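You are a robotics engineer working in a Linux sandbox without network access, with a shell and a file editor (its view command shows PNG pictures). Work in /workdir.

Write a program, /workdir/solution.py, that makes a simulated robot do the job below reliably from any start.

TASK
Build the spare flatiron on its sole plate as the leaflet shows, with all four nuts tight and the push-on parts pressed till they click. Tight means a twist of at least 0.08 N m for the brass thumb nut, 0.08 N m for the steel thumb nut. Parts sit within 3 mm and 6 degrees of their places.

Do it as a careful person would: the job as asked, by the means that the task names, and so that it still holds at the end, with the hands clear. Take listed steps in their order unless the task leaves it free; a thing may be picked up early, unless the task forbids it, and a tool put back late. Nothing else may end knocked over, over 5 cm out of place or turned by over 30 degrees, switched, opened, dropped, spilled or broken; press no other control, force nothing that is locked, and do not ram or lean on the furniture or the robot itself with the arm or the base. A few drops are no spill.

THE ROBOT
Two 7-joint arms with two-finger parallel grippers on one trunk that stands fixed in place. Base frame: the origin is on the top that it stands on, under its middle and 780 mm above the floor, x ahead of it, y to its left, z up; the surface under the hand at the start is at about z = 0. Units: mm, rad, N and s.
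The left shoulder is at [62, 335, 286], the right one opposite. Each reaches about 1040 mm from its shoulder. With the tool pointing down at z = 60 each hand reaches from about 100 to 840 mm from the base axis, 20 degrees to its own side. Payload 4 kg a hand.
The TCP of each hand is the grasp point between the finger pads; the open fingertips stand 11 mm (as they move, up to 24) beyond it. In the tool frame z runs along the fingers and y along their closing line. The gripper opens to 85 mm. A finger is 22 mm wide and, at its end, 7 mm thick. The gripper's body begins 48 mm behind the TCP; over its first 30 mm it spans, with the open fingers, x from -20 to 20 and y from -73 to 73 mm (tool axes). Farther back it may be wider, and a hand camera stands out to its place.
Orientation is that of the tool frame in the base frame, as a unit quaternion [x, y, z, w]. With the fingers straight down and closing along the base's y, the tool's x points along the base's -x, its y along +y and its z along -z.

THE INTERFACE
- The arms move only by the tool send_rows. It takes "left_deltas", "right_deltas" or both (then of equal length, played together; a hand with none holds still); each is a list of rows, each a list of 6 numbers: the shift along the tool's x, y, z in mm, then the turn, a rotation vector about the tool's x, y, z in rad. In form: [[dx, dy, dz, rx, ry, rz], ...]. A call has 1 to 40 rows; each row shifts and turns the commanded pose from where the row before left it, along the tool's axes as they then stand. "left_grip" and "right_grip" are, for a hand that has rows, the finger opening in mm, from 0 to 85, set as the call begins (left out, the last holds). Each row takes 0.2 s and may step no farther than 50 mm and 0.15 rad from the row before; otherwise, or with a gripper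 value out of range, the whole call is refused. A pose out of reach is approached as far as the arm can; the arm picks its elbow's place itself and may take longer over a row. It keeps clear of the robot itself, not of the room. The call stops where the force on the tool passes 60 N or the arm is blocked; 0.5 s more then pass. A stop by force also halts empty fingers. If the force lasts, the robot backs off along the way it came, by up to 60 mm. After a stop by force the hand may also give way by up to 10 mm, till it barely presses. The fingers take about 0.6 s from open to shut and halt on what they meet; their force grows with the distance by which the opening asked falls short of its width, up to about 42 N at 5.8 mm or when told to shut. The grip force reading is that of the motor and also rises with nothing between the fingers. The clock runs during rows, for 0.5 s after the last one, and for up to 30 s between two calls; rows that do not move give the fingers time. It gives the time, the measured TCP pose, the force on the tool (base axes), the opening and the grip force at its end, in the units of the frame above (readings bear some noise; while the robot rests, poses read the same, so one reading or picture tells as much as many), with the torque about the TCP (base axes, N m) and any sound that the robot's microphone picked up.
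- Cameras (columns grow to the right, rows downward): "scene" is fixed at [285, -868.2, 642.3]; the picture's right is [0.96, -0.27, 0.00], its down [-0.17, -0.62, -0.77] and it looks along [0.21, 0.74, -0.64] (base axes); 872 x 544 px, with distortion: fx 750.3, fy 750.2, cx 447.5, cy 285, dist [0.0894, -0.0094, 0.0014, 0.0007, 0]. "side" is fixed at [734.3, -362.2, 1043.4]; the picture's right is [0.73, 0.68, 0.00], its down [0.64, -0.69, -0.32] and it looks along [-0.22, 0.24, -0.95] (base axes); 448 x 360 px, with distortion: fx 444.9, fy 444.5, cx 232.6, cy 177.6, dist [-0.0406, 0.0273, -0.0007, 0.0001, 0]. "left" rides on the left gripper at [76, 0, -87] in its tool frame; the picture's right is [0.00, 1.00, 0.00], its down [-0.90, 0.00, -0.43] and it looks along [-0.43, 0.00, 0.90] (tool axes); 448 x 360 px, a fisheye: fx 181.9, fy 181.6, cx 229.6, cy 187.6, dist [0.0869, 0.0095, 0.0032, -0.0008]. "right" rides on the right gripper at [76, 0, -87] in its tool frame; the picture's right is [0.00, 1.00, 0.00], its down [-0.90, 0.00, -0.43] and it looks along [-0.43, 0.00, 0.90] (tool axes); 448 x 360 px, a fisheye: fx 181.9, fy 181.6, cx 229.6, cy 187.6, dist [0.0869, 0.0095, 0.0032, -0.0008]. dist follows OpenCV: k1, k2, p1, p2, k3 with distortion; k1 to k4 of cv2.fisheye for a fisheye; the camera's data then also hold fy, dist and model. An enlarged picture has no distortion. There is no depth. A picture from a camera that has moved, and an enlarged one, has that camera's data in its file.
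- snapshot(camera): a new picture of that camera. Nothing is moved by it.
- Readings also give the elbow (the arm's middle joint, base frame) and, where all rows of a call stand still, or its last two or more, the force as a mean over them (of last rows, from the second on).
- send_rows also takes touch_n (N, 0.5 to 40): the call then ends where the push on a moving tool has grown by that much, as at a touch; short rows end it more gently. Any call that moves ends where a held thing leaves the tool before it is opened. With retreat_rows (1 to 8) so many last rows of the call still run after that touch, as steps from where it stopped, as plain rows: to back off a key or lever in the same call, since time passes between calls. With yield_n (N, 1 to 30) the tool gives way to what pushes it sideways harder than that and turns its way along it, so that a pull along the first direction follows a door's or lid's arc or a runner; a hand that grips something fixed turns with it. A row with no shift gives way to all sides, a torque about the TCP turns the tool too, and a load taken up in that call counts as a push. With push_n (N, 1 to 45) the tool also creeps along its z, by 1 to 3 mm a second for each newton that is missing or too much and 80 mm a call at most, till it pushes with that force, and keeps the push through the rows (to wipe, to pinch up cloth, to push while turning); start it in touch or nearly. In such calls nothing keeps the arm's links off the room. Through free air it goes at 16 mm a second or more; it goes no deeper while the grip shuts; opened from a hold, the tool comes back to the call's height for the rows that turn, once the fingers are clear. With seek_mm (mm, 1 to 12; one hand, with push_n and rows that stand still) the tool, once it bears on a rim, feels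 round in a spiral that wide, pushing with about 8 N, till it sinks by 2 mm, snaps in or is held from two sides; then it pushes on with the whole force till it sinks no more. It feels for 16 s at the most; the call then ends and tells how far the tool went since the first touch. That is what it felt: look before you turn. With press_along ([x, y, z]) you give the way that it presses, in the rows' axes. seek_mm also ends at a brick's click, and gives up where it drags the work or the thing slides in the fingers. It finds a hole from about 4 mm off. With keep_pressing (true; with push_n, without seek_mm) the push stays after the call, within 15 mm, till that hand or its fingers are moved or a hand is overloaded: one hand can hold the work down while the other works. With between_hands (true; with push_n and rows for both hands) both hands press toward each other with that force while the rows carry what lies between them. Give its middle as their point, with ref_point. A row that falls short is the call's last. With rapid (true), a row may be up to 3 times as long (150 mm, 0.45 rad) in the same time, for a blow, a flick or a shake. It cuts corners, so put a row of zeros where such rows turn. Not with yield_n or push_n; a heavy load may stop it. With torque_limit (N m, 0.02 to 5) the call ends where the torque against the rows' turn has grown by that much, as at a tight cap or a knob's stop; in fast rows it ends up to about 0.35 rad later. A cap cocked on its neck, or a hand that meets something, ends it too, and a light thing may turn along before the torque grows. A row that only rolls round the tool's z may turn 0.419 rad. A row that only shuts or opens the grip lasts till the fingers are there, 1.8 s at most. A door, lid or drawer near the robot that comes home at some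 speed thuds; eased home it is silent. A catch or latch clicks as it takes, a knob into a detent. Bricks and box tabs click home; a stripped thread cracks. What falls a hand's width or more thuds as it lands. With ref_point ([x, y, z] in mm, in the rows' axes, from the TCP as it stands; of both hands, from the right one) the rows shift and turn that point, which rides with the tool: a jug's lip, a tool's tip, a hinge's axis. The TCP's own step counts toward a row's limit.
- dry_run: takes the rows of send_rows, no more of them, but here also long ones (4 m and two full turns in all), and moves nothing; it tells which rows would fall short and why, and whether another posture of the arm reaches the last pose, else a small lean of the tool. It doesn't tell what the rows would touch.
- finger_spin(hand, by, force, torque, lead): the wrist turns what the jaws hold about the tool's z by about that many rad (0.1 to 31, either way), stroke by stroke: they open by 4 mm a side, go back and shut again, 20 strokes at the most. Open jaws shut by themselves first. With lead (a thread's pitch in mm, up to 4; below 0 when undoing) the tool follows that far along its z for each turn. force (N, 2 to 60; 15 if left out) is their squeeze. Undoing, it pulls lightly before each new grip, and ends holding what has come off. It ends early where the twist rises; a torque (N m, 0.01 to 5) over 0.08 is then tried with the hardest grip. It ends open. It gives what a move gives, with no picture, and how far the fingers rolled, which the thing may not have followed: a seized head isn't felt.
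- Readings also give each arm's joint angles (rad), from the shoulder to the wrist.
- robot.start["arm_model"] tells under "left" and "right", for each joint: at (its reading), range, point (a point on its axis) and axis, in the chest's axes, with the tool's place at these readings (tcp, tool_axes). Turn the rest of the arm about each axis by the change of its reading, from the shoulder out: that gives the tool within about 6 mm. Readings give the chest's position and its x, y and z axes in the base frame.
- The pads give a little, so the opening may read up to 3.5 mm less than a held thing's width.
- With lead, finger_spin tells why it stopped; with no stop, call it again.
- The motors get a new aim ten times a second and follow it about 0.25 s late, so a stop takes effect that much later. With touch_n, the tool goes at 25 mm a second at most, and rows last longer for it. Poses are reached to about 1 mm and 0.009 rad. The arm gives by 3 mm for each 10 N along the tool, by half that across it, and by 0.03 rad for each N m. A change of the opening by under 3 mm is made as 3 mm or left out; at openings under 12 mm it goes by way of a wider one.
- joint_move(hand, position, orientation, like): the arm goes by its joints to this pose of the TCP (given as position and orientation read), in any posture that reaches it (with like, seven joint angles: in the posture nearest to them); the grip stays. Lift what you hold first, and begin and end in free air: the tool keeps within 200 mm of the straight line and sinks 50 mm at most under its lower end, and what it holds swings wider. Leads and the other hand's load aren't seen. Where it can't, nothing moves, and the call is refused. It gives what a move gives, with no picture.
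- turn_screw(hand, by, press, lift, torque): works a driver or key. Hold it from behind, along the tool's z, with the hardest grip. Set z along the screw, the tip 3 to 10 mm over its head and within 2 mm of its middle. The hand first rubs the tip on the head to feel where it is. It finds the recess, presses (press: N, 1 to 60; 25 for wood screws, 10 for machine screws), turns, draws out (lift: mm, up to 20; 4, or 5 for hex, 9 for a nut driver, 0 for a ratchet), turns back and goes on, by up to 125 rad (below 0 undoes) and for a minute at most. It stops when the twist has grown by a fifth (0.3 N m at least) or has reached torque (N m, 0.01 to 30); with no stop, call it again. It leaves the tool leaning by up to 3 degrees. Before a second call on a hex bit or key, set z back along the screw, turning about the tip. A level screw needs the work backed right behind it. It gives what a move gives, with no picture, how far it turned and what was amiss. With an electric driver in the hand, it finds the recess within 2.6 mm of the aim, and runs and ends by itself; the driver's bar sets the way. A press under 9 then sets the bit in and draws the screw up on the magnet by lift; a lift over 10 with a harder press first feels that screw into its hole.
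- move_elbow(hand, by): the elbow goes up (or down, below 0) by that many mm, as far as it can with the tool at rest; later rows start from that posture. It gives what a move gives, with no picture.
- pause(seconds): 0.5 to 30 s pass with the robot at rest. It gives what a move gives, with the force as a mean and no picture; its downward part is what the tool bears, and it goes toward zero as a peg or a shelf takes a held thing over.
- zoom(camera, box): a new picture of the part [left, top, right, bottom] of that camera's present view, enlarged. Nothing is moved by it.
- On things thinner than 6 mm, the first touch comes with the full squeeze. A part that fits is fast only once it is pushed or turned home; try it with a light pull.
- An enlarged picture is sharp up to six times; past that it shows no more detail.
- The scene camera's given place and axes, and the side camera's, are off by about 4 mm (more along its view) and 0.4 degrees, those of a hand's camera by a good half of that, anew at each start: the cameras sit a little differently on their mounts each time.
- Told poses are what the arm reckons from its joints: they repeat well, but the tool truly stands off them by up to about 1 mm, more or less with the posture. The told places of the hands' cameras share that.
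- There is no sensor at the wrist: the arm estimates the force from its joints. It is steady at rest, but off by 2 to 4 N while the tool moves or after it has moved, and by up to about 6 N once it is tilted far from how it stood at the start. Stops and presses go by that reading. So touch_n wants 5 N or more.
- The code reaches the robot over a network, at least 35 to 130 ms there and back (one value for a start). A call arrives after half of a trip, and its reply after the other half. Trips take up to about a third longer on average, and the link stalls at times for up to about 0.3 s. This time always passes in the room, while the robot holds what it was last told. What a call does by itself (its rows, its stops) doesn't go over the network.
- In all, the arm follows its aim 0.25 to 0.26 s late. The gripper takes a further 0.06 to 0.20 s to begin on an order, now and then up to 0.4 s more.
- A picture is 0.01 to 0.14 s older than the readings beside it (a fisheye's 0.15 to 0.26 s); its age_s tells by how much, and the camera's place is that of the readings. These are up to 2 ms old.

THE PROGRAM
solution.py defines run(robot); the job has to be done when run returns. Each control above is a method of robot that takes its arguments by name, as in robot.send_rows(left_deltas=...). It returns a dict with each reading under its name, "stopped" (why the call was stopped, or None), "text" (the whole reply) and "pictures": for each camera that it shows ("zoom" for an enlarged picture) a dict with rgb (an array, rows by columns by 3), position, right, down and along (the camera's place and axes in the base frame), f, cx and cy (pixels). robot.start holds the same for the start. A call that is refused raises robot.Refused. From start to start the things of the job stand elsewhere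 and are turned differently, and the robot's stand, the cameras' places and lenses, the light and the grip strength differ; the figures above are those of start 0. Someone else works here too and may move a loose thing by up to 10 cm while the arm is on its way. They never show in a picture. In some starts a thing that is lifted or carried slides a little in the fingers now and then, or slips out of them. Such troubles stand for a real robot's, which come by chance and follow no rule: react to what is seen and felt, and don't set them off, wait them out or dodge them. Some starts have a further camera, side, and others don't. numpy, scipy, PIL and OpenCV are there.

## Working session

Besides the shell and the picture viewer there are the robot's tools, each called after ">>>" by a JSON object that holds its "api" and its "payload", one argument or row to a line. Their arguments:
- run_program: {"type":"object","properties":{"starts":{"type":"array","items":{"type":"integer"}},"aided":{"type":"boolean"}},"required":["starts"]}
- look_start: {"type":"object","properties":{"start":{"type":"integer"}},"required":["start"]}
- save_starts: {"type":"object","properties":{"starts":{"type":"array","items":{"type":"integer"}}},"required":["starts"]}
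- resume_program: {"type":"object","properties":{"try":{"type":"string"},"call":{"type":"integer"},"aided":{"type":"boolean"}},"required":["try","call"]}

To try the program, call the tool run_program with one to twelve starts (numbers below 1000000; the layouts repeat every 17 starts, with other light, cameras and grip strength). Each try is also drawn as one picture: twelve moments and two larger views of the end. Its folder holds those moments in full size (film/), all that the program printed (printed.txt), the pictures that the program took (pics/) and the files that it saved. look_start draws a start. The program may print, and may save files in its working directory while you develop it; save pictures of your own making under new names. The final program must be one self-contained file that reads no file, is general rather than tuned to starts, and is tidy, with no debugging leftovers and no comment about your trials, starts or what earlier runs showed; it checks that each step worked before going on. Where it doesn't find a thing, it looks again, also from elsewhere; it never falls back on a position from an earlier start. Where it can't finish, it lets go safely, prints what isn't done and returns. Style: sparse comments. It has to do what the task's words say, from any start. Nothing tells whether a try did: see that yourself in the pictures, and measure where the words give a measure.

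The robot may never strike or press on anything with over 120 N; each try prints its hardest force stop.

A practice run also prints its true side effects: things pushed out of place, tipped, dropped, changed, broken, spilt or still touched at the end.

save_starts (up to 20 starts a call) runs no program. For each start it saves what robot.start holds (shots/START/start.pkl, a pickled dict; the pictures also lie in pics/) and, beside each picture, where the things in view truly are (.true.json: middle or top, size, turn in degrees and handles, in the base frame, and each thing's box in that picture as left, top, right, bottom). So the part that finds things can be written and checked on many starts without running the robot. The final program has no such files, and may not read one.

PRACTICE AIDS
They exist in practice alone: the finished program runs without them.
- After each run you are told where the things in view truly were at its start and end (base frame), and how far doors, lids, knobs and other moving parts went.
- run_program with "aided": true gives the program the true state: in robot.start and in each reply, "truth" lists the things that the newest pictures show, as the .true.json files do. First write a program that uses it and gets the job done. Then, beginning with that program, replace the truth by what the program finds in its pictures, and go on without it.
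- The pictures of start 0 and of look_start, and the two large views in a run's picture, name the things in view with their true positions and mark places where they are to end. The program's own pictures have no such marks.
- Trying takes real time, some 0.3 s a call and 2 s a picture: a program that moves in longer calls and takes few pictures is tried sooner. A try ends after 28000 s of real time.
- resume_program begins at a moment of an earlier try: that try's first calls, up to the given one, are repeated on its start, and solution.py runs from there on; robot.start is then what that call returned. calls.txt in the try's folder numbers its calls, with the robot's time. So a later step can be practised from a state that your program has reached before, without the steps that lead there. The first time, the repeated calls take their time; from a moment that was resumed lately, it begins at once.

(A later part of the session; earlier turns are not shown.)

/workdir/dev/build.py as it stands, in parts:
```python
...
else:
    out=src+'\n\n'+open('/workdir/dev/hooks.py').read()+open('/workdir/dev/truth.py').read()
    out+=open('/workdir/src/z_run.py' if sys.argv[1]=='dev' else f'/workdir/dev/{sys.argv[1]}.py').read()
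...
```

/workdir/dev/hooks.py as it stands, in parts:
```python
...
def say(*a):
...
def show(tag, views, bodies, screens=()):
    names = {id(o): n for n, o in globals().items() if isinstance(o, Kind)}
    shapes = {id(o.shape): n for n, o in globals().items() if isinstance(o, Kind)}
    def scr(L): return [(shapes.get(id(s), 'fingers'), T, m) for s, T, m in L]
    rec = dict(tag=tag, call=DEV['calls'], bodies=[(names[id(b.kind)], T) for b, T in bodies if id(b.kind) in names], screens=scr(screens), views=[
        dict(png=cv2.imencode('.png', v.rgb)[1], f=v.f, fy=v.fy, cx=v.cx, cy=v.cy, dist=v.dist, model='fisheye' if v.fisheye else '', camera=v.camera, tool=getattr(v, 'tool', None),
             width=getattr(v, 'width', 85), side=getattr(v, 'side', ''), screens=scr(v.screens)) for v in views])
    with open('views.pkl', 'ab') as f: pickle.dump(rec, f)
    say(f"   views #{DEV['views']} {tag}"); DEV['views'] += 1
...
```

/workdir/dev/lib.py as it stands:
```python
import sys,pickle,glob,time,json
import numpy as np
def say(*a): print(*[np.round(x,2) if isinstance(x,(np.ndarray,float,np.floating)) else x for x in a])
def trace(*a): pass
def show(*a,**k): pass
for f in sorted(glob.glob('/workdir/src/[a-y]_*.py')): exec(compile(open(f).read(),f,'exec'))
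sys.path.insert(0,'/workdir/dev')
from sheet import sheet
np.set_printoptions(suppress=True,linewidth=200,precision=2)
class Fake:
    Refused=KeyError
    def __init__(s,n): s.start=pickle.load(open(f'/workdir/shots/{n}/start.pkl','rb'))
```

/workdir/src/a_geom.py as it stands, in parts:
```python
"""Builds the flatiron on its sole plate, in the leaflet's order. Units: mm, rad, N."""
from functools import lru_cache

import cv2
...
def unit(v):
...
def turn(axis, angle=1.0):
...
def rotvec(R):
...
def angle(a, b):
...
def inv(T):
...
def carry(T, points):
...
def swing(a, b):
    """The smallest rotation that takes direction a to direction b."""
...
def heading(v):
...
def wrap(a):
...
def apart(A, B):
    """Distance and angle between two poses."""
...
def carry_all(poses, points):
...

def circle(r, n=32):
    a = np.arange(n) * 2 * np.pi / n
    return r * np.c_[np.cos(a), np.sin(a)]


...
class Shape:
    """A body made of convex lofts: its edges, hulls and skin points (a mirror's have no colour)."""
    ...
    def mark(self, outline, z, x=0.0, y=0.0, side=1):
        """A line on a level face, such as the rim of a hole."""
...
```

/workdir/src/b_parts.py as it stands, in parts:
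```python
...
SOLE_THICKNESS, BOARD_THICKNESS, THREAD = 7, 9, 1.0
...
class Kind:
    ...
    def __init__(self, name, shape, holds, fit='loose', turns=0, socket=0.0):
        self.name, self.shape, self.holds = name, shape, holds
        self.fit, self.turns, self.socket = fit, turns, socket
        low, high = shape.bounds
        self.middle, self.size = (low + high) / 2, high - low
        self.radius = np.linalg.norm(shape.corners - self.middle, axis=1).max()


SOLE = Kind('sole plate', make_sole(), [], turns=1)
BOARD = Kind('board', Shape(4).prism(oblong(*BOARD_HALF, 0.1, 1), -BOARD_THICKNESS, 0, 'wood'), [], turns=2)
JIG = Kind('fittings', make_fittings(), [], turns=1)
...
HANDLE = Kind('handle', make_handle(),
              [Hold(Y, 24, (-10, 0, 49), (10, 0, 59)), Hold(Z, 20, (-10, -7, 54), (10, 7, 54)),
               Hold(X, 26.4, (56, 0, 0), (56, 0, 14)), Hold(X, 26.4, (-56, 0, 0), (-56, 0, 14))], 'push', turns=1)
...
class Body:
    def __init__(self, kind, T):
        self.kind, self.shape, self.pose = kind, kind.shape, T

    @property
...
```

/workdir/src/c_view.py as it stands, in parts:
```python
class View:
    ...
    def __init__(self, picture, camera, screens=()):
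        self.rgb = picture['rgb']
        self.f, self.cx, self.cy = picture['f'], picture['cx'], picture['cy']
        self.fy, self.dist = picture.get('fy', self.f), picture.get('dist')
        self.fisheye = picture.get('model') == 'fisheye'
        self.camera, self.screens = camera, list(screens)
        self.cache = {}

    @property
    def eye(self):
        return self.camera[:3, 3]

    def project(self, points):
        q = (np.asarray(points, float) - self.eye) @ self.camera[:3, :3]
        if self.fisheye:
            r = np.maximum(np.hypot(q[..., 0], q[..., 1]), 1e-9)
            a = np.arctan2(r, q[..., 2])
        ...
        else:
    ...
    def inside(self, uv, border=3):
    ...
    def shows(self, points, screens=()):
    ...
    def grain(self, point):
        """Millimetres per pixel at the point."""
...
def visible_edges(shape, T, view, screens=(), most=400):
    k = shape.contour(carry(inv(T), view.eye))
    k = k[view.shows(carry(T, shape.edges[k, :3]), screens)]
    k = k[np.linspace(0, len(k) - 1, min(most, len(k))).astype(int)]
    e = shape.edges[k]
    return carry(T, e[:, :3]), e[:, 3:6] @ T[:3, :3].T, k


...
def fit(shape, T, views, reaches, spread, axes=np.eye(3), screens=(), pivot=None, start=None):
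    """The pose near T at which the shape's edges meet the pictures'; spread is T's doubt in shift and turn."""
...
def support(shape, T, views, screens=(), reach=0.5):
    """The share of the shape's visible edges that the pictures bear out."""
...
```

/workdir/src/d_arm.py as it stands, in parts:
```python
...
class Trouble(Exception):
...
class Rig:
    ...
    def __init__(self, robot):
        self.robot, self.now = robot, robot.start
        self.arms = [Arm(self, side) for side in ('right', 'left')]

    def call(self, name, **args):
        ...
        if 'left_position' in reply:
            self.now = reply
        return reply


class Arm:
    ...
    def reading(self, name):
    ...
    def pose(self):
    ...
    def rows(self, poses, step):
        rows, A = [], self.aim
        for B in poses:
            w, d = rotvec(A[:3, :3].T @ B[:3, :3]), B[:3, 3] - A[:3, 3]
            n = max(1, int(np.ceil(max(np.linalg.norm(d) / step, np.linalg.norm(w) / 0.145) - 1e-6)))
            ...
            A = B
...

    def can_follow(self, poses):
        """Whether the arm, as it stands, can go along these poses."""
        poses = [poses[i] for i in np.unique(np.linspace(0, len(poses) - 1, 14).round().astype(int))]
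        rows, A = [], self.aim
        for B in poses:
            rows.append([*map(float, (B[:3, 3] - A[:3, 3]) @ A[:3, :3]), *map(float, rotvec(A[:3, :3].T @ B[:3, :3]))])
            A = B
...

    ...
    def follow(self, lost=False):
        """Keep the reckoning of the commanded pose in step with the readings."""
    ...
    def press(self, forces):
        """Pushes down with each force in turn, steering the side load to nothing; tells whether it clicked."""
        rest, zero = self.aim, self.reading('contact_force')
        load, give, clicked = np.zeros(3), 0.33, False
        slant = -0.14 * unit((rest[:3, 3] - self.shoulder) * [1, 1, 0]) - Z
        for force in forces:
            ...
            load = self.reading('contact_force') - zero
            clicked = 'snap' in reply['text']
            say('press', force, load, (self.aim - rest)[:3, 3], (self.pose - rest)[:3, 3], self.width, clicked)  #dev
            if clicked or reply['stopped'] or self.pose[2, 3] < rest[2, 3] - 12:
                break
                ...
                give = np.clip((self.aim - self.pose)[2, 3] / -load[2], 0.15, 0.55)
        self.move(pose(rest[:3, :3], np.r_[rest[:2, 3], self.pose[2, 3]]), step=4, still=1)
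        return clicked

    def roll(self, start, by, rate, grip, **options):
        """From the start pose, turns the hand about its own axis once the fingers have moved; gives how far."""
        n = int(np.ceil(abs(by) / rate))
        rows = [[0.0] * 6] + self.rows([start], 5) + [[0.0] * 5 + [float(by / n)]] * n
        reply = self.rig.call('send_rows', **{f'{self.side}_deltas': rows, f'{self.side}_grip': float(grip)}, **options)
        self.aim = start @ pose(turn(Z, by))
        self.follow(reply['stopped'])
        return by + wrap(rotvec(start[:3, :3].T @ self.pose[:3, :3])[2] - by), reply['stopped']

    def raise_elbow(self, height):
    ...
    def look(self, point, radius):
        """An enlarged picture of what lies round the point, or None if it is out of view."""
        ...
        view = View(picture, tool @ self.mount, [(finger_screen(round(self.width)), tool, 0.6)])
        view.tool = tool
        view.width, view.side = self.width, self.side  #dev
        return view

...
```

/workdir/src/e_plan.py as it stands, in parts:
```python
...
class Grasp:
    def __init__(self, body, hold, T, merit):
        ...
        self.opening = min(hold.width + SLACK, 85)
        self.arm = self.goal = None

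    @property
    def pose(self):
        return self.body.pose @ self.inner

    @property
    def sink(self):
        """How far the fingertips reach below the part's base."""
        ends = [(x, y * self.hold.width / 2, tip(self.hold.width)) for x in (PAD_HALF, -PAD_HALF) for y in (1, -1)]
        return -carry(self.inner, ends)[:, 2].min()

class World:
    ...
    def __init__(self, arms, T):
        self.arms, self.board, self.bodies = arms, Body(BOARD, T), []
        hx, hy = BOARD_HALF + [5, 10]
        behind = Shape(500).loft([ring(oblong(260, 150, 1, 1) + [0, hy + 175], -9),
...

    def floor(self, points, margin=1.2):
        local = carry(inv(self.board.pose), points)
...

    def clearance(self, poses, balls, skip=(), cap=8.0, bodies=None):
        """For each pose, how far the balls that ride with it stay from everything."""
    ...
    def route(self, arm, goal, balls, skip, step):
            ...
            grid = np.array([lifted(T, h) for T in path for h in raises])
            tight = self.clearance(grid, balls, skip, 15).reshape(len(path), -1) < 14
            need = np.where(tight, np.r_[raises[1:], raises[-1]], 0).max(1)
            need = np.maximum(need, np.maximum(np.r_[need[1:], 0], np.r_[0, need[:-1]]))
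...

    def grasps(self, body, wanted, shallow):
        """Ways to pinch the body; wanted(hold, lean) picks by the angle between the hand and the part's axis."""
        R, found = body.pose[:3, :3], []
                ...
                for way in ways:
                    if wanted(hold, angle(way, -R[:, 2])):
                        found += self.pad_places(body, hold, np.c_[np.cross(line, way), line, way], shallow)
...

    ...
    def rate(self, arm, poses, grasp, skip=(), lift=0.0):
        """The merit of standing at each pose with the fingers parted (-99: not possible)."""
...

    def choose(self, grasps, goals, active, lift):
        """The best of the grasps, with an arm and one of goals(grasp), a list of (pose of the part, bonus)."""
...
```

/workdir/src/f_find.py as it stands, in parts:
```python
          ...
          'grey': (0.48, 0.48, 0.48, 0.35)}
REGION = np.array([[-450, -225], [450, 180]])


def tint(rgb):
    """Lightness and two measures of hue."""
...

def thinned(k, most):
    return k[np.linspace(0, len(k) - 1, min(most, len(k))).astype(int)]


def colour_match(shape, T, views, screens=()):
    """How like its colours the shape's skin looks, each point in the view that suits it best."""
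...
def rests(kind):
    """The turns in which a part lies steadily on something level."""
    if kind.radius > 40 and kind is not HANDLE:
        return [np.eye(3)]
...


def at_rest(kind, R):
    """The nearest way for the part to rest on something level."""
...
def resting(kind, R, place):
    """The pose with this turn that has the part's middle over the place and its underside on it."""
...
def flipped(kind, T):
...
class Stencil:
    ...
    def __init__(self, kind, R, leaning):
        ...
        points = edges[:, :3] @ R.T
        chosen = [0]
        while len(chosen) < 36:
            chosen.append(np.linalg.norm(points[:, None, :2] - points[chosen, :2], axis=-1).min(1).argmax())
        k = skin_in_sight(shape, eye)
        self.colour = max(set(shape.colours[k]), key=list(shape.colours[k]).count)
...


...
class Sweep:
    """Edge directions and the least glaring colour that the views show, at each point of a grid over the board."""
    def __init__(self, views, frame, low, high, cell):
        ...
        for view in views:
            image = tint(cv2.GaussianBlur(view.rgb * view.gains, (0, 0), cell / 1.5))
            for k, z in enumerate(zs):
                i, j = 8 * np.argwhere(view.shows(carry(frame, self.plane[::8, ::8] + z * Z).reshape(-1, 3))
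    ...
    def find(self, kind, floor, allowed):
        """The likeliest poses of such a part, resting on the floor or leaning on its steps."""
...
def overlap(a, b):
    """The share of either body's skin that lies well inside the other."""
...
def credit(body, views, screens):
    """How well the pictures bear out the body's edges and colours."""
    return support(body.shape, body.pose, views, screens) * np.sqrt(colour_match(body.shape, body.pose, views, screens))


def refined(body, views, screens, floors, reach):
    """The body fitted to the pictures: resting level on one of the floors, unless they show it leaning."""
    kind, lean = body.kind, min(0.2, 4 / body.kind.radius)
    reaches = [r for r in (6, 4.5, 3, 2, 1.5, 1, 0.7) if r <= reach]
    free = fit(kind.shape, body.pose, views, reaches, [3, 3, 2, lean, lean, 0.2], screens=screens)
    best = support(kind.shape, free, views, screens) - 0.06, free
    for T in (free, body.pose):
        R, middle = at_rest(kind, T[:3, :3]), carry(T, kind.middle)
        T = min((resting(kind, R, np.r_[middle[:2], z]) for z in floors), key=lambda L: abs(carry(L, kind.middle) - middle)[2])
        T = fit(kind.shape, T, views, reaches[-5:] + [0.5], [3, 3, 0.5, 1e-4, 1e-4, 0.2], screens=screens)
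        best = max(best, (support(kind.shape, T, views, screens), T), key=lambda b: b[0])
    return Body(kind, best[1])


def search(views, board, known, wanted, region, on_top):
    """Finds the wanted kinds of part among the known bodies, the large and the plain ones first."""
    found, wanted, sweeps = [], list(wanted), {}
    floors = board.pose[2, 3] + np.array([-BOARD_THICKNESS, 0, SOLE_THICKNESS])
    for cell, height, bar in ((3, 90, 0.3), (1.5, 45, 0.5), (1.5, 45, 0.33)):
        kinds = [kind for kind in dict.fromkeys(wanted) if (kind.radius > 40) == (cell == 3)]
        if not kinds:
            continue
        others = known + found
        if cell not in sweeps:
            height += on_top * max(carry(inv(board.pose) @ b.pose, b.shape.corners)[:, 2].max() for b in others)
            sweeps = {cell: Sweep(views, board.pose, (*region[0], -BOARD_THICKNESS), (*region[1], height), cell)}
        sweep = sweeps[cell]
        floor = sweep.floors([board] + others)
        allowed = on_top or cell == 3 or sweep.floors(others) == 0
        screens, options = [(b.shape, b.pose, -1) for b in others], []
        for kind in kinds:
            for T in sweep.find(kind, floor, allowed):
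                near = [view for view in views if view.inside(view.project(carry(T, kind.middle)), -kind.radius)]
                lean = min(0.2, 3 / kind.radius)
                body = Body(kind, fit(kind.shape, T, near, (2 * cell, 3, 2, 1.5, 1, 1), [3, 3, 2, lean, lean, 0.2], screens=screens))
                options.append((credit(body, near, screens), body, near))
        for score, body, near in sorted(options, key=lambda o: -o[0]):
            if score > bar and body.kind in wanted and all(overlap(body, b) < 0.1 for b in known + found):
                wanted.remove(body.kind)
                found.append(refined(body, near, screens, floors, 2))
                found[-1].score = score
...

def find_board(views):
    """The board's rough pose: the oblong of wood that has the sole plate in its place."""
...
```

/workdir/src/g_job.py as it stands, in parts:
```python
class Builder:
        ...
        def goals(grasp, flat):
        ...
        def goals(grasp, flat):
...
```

```bash
cd /workdir && df -h . | tail -1; du -sh runs | tail -1; ls runs/017_start0 runs/018_start0; du -sh runs/017_start0/*; head -c 600 runs/017_start0/printed.txt; grep -h "finger_spin" runs/009_start0/log.txt | cut -c1-500
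```

```text
/dev/vda        252G  2.6G   79G   4% /
1.1G	runs
runs/017_start0:
calls.txt
film
film.png
log.txt
pics
printed.txt
solution.py
state_0326_thermostat.pkl
state_0346_on_thermostat.pkl
state_0346_spindle.pkl
state_0402_block.pkl
state_0402_on_spindle.pkl
state_0442_fuse.pkl
state_0442_on_block.pkl
state_0482_cover.pkl
state_0482_on_fuse.pkl
state_0511_deck.pkl
state_0511_on_cover.pkl
state_0537_front_steel_nut.pkl
state_0537_on_deck.pkl
state_0560_on_front_steel_nut.pkl
state_0641_rear_steel_nut.pkl
state_0661_on_rear_steel_nut.pkl
state_0716_knob.pkl
state_0752_handle.pkl
state_0752_on_knob.pkl
state_0780_end.pkl
trace.txt
views.pkl

runs/018_start0:
calls.txt
film
film.png
log.txt
pics
printed.txt
solution.py
trace.txt
truth.pkl
views.pkl
16K	runs/017_start0/calls.txt
4.1M	runs/017_start0/film
1.7M	runs/017_start0/film.png
16K	runs/017_start0/log.txt
22M	runs/017_start0/pics
4.0K	runs/017_start0/printed.txt
1.7M	runs/017_start0/solution.py
1.2M	runs/017_start0/state_0326_thermostat.pkl
1.2M	runs/017_start0/state_0346_on_thermostat.pkl
1.2M	runs/017_start0/state_0346_spindle.pkl
1.2M	runs/017_start0/state_0402_block.pkl
1.2M	runs/017_start0/state_0402_on_spindle.pkl
1.2M	runs/017_start0/state_0442_fuse.pkl
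1.2M	runs/017_start0/state_0442_on_block.pkl
1.2M	runs/017_start0/state_0482_cover.pkl
1.2M	runs/017_start0/state_0482_on_fuse.pkl
1.2M	runs/017_start0/state_0511_deck.pkl
1.2M	runs/017_start0/state_0511_on_cover.pkl
1.2M	runs/017_start0/state_0537_front_steel_nut.pkl
1.2M	runs/017_start0/state_0537_on_deck.pkl
1.2M	runs/017_start0/state_0560_on_front_steel_nut.pkl
1.2M	runs/017_start0/state_0641_rear_steel_nut.pkl
1.2M	runs/017_start0/state_0661_on_rear_steel_nut.pkl
1.2M	runs/017_start0/state_0716_knob.pkl
1.2M	runs/017_start0/state_0752_handle.pkl
1.2M	runs/017_start0/state_0752_on_knob.pkl
1.2M	runs/017_start0/state_0780_end.pkl
92K	runs/017_start0/trace.txt
21M	runs/017_start0/views.pkl
Traceback (most recent call last):
  File "solution.py", line 1539, in run
    try: B.build(name)
         ~~~~~~~^^^^^^
  File "solution.py", line 1410, in build
    raise Trouble('not there')
<run_path>.Trouble: not there

[92 144s]    reply finger_spin {'hand': 'left', 'by': 9.0, 'lead': 1.0, 'torque': 0.12} | fingers rolled: 9.006 ; strokes: 6
[93 178s]    reply finger_spin {'hand': 'left', 'by': 9.0, 'lead': 1.0, 'torque': 0.12} | fingers rolled: 9.006 ; strokes: 4
[94 241s]    reply finger_spin {'hand': 'left', 'by': 9.0, 'lead': 1.0, 'torque': 0.12} | fingers rolled: 7.103 ; strokes: 5
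[160 389s]    reply finger_spin {'hand': 'right', 'by': 9.0, 'lead': 1.0, 'torque': 0.12} | fingers rolled: 3.316 ; strokes: 2
```

```bash
cd /workdir && python3 - <<'EOF'
def sub(f,a,b,n=1):
    s=open(f).read(); assert s.count(a)>=1,(f,a); open(f,'w').write(s.replace(a,b) if n==0 else s.replace(a,b,n))
f='src/a_geom.py'
sub(f,"from functools import lru_cache\n","from collections import Counter\nfrom functools import lru_cache\n")
sub(f,'''def circle(r''','''def thinned(items, most):
    return items[np.linspace(0, len(items) - 1, min(most, len(items))).round().astype(int)]


def well_spread(points, count):
    """Indices of so many of the points, far from one another."""
    chosen, gaps = [0], np.inf
    while len(chosen) < count:
        gaps = np.minimum(gaps, np.linalg.norm(points - points[chosen[-1]], axis=1))
        chosen.append(gaps.argmax())
    return chosen


def circle(r''')
f='src/b_parts.py'
sub(f,'''        self.radius = np.linalg.norm(shape.corners - self.middle, axis=1).max()
''','''        self.radius = np.linalg.norm(shape.corners - self.middle, axis=1).max()
        self.large = self.radius > 40
        points = np.vstack([shape.corners, shape.skin[:, :3]])
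        self.balls = np.c_[points, np.zeros(len(points))][well_spread(points, 120 if self.large else 40)]
''')
sub(f,'''    def __init__(self, kind, T):
        self.kind, self.shape, self.pose = kind, kind.shape, T
''','''    """A thing in the room; score is how well pictures bore it out, sure whether they were taken from close by."""

    def __init__(self, kind, T, score=1.0):
        self.kind, self.shape, self.pose = kind, kind.shape, T
        self.score, self.sure = score, False
''')
f='src/c_view.py'
sub(f,'''    k = k[view.shows(carry(T, shape.edges[k, :3]), screens)]
    k = k[np.linspace(0, len(k) - 1, min(most, len(k))).astype(int)]
''','''    k = thinned(k[view.shows(carry(T, shape.edges[k, :3]), screens)], most)
''')
f='src/d_arm.py'
sub(f,'''        self.robot, self.now = robot, robot.start
''','''        self.robot, self.now, self.clicks = robot, robot.start, 0
''')
sub(f,'''            self.now = reply
        return reply
''','''            self.now = reply
        self.clicks += any(word in str(reply.get('heard')) for word in ('snap', 'click'))
        return reply
''')
sub(f,'''        poses = [poses[i] for i in np.unique(np.linspace(0, len(poses) - 1, 14).round().astype(int))]
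        rows, A = [], self.aim
        for B in poses:
''','''        rows, A = [], self.aim
        for B in thinned(np.array(poses), 14):
''')
sub(f,'''steering the side load to nothing; tells whether it clicked."""
        rest, zero = self.aim, self.reading('contact_force')
        load, give, clicked = np.zeros(3), 0.33, False
''','''steering the side load to nothing, till something clicks."""
        rest, zero = self.aim, self.reading('contact_force')
        load, give, clicks = np.zeros(3), 0.33, self.rig.clicks
''')
sub(f,'''            clicked = 'snap' in reply['text']
            say('press', force, load, (self.aim - rest)[:3, 3], (self.pose - rest)[:3, 3], self.width, clicked)  #dev
            if clicked or reply''','''            say('  press', force, load, (self.aim - rest)[:3, 3], (self.pose - rest)[:3, 3], self.width)  #dev
            if self.rig.clicks > clicks or reply''')
sub(f,'''step=4, still=1)
        return clicked
''','''step=4, still=1)
''')
sub(f,'''    def roll(self, start, by, rate, grip, **options):
        """From the start pose, turns the hand about its own axis once the fingers have moved; gives how far."""''','''    def roll(self, start, by, rate, grip):
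        """From the start pose, turns the hand about its own axis once the fingers have moved; gives how far."""''')
sub(f,'''f'{self.side}_grip': float(grip)}, **options)
        self.aim = start @ pose(turn(Z, by))
        self.follow(reply['stopped'])
        return by + wrap(rotvec(start[:3, :3].T @ self.pose[:3, :3])[2] - by), reply['stopped']
''','''f'{self.side}_grip': float(grip)})
        self.aim = start @ pose(turn(Z, by))
        self.follow(reply['stopped'])
        if reply['stopped']:
            raise Trouble(reply['stopped'])
        return by + wrap(rotvec(start[:3, :3].T @ self.pose[:3, :3])[2] - by)
''')
f='src/e_plan.py'
sub(f,'''        self.arms, self.board, self.bodies = arms, Body(BOARD, T), []
''','''        self.arms, self.board, self.bodies, self.shunned = arms, Body(BOARD, T), [], []
''')
sub(f,'''    def floor(self, points''','''    @property
    def floors(self):
        """The heights of the table, the board and the rests on it."""
        return self.board.pose[2, 3] + np.array([-BOARD_THICKNESS, 0, SOLE_THICKNESS])

    def floor(self, points''')
sub(f,'''            tight = self.clearance(grid, balls, skip, 15).reshape(len(path), -1) < 14
            need = np.where(tight, ''','''            low = (carry_all(grid, balls[:, :3])[..., 2] - balls[:, 3]).min(1) < self.floors[1] + 26
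            tight = (low | (self.clearance(grid, balls, skip, 15) < 14)).reshape(len(path), -1)
            need = np.where(tight, ''')
sub(f,'''wanted(hold, lean) picks by the angle between the hand and the part's axis."""''','''wanted(hold, way) picks by the way the hand points, in the part's axes."""''')
sub(f,"if wanted(hold, angle(way, -R[:, 2])):","if wanted(hold, way @ R):")
sub(f,'''        self.arm = self.goal = None

''','''        self.arm = self.goal = None

    @property
    def spin(self):
        """The turn about a round part's axis that makes like grasps on it the same."""
        if self.body.kind.turns:
            return np.eye(4)
        way = self.inner[:3, 2]
        return pose(turn(Z, -heading(way if np.hypot(*way[:2]) > 0.02 else self.inner[:3, 1])))

''')
s=open(f).read()
s=s[:s.index('    def choose(')]+'''    def best_goal(self, arm, grasp, goals, lift):
        """The merit of the best pose among goals(grasp), and that pose."""
        places, bonus = goals(grasp)
        merits = self.rate(arm, places @ grasp.inner, grasp, [grasp.body], lift) + bonus
        return merits.max(), places[merits.argmax()]

    def choose(self, grasps, goals, active, lift):
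        """The best of the grasps, with an arm and a goal; goals(grasp) gives poses of the part and their bonus."""
        options = []
        for arm in self.arms:
            for hold in dict.fromkeys(g.hold for g in grasps):
                same = [g for g in grasps if g.hold is hold]
                poses = np.array([g.pose for g in same])
                for g, T, merit in zip(same, poses, self.rate(arm, poses, same[0])):
                    if merit > 0:
                        ease = (arm is active) * (1.2 - 0.35 * apart(arm.aim, T)[1]) - 1.2 * angle(T[:3, 2], -Z)
                        ease += 2.5 * (arm is self.arms[0])
                        ease -= 3 * sum(a is arm and apart(F, T)[0] < 25 and apart(F, T)[1] < 0.5 for a, F in self.shunned)
                        options.append((g.merit + merit + ease, arm, g))
        best, seen = (-50, None), {}
        for merit, arm, g in sorted(options, key=lambda o: -o[0]):
            if merit + 8.5 < best[0] or len(seen) > 200:
                break
            key = arm.side, ((g.spin @ g.inner).round(2) + 0.0).tobytes()
            if key not in seen:
                worth, goal = self.best_goal(arm, g, goals, lift)
                seen[key] = worth, goal @ inv(g.spin)
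            if merit + seen[key][0] > best[0]:
                best = merit + seen[key][0], (g, arm, seen[key][1] @ g.spin)
        if best[1] is None:
            return None
        g, g.arm, g.goal = best[1]
        return g
'''
open(f,'w').write(s)
f='src/f_find.py'
sub(f,'''def thinned(k, most):
    return k[np.linspace(0, len(k) - 1, min(most, len(k))).astype(int)]


''','')
sub(f,'''        chosen = [0]
        while len(chosen) < 36:
            chosen.append(np.linalg.norm(points[:, None, :2] - points[chosen, :2], axis=-1).min(1).argmax())
        k = skin''','''        chosen = well_spread(points[:, :2], 36)
        k = skin''')
sub(f,"if kind.radius > 40 and kind is not HANDLE:","if kind.large and kind is not HANDLE:")
sub(f,"REGION = np.array([[-450, -225], [450, 180]])\n","")
sub(f,"""            image = tint(cv2.GaussianBlur(view.rgb * view.gains, (0, 0), cell / 1.5))
""","""            image = tint(cv2.GaussianBlur(view.rgb * view.gains, (0, 0), cell / view.grain(view.subject) / 2.7))
""")
sub(f,'''    return support(body.shape, body.pose, views, screens) * np.sqrt(colour_match(body.shape, body.pose, views, screens))
''','''    return support(body.shape, body.pose, views, screens, 0.8) * np.sqrt(colour_match(body.shape, body.pose, views, screens))


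def showing(views, body, border):
    return [view for view in views if view.inside(view.project(body.middle), border / view.grain(body.middle))]


def upside_down(body, views):
    """Whether the socket shows at the other end than the pose has it; None if no view shows an end."""
    kind, votes = body.kind, []
    rim = Shape(0.3).mark(circle(kind.socket), 0, side=-1)
    for view in views:
        facing = unit(view.eye - body.middle) @ body.pose[:3, 2]
        T = flipped(kind, body.pose) if facing > 0 else body.pose
        if abs(facing) > 0.45 and view.shows(carry(T, rim.edges[:, :3])).mean() > 0.7:
            T = fit(kind.shape, T, [view], (1.5, 1, 0.7, 0.5), [1, 1, 1, 0.01, 0.01, 0.01])
            votes.append(facing * (support(rim, T, [view]) - 0.35))
            say('  end', kind.name, facing, support(rim, T, [view]))  #dev
    return sum(votes) > 0 if votes else None
''')
s=open(f).read()
a,b=s.index('def refined('),s.index('def find_board(')
s=s[:a]+'''def refined(body, views, screens, floors, reach):
    """The pose that fits the pictures: resting level on one of the floors, unless they show the part leaning."""
    kind, lean = body.kind, min(0.2, 4 / body.kind.radius)
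    reaches = [r for r in (6, 4.5, 3, 2, 1.5, 1, 0.7) if r <= reach]
    free = fit(kind.shape, body.pose, views, reaches, [3, 3, 2, lean, lean, 0.2], screens=screens)
    best = support(kind.shape, free, views, screens) - 0.06, free
    for T in (free, body.pose):
        R, middle = at_rest(kind, T[:3, :3]), carry(T, kind.middle)
        T = min((resting(kind, R, np.r_[middle[:2], z]) for z in floors), key=lambda L: abs(carry(L, kind.middle) - middle)[2])
        T = fit(kind.shape, T, views, reaches[-5:] + [0.5], [3, 3, 0.5, 1e-4, 1e-4, 0.2], screens=screens)
        best = max(best, (support(kind.shape, T, views, screens), T), key=lambda b: b[0])
    T = best[1]
    if kind.turns:
        return T
    R = swing(body.pose[:3, 2], T[:3, 2]) @ body.pose[:3, :3]
    return pose(R, carry(T, kind.middle) - R @ kind.middle)


def search(views, world, wanted, region, on_top):
    """Finds wanted kinds of part in a region of the board's frame; gives them and the runners-up."""
    board, found, leads, wanted, sweeps = world.board, [], [], list(wanted), {}
    for cell, height, bar in ((3, 90, 0.38), (1.5, 45, 0.5), (1.5, 45, 0.33)):
        kinds = [kind for kind in dict.fromkeys(wanted) if kind.large == (cell == 3)]
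        if not kinds:
            continue
        others = world.bodies + found
        if cell not in sweeps:
            height += on_top * max(carry(inv(board.pose) @ b.pose, b.shape.corners)[:, 2].max() for b in others)
            sweeps = {cell: Sweep(views, board.pose, (*region[0], -BOARD_THICKNESS), (*region[1], height), cell)}
        sweep = sweeps[cell]
        floor = sweep.floors([board] + others)
        allowed = on_top or cell == 3 or sweep.floors(others) == 0
        screens, options = [(b.shape, b.pose, -1) for b in others], []
        for kind in kinds:
            for T in sweep.find(kind, floor, allowed):
                near, lean = showing(views, Body(kind, T), -kind.radius / 2), min(0.2, 3 / kind.radius)
                body = Body(kind, fit(kind.shape, T, near, (2 * cell, 3, 2, 1.5, 1, 1), [3, 3, 2, lean, lean, 0.2], screens=screens))
                body.score = credit(body, near, screens)
                options.append((body, near))
        for body, near in sorted(options, key=lambda o: -o[0].score):
            if body.score > bar and body.kind in wanted and all(overlap(body, b) < 0.1 for b in world.bodies + found):
                wanted.remove(body.kind)
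                body.pose = refined(body, near, screens, world.floors, 2)
                found.append(body)
            elif body.score > 0.24 and all(overlap(body, b) < 0.1 for b in others + found + leads if b.kind is body.kind or b in others):
                leads.append(body)
        search.options = getattr(search, 'options', []) + [(b.score, b) for b, _ in options]  #dev
    return found, leads


'''+s[b:]
open(f,'w').write(s)
f='src/d_arm.py'
sub(f,"        view.tool = tool\n","        view.tool, view.subject = tool, point\n")
f='dev/hooks.py'
sub(f,"tool=getattr(v, 'tool', None),","tool=getattr(v, 'tool', None), subject=getattr(v, 'subject', None), gains=getattr(v, 'gains', None),")
EOF
grep -n "heard" runs/017_start0/trace.txt | cut -c1-400 | head -2; python3 - <<'EOF'
import pickle
s=pickle.load(open('/workdir/shots/0/start.pkl','rb')); print(list(s)); print(s['pictures']['right'].keys())
EOF
```

```text
58:384 650.3 real 913 cpu 4 send_rows {'right_deltas': '8 rows'} -> None [488.8, -42.3, 63.6] [2.9, -2.1, 23.5] 11.5 [-0.463, 1.792, -1.374, 1.213, 0.278, 1.258, 1.791] [424.2, -522.8, 198.9] {'heard': 'snap'}
140:466 778.7 real 1199 cpu 7 send_rows {'right_deltas': '6 rows'} -> None [421.6, -80.5, 54.2] [0.1, 0.2, 16.4] 12.0 [0.257, 0.723, -0.52, 1.871, 0.562, 0.679, -0.862] [328.1, -266.0, 603.9] {'heard': 'snap'}
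['stopped', 'text', 'time_s', 'left_position', 'left_orientation', 'left_contact_force', 'left_wrist_torque', 'left_width', 'left_finger_force', 'left_joint angles', 'left_elbow', 'right_position', 'right_orientation', 'right_contact_force', 'right_wrist_torque', 'right_width', 'right_finger_force', 'right_joint angles', 'right_elbow', 'chest position', 'chest axes', 'pictures', 'arm_model']
dict_keys(['position', 'right', 'down', 'along', 'f', 'cx', 'cy', 'fy', 'dist', 'model', 'age_s', 'rgb'])
```

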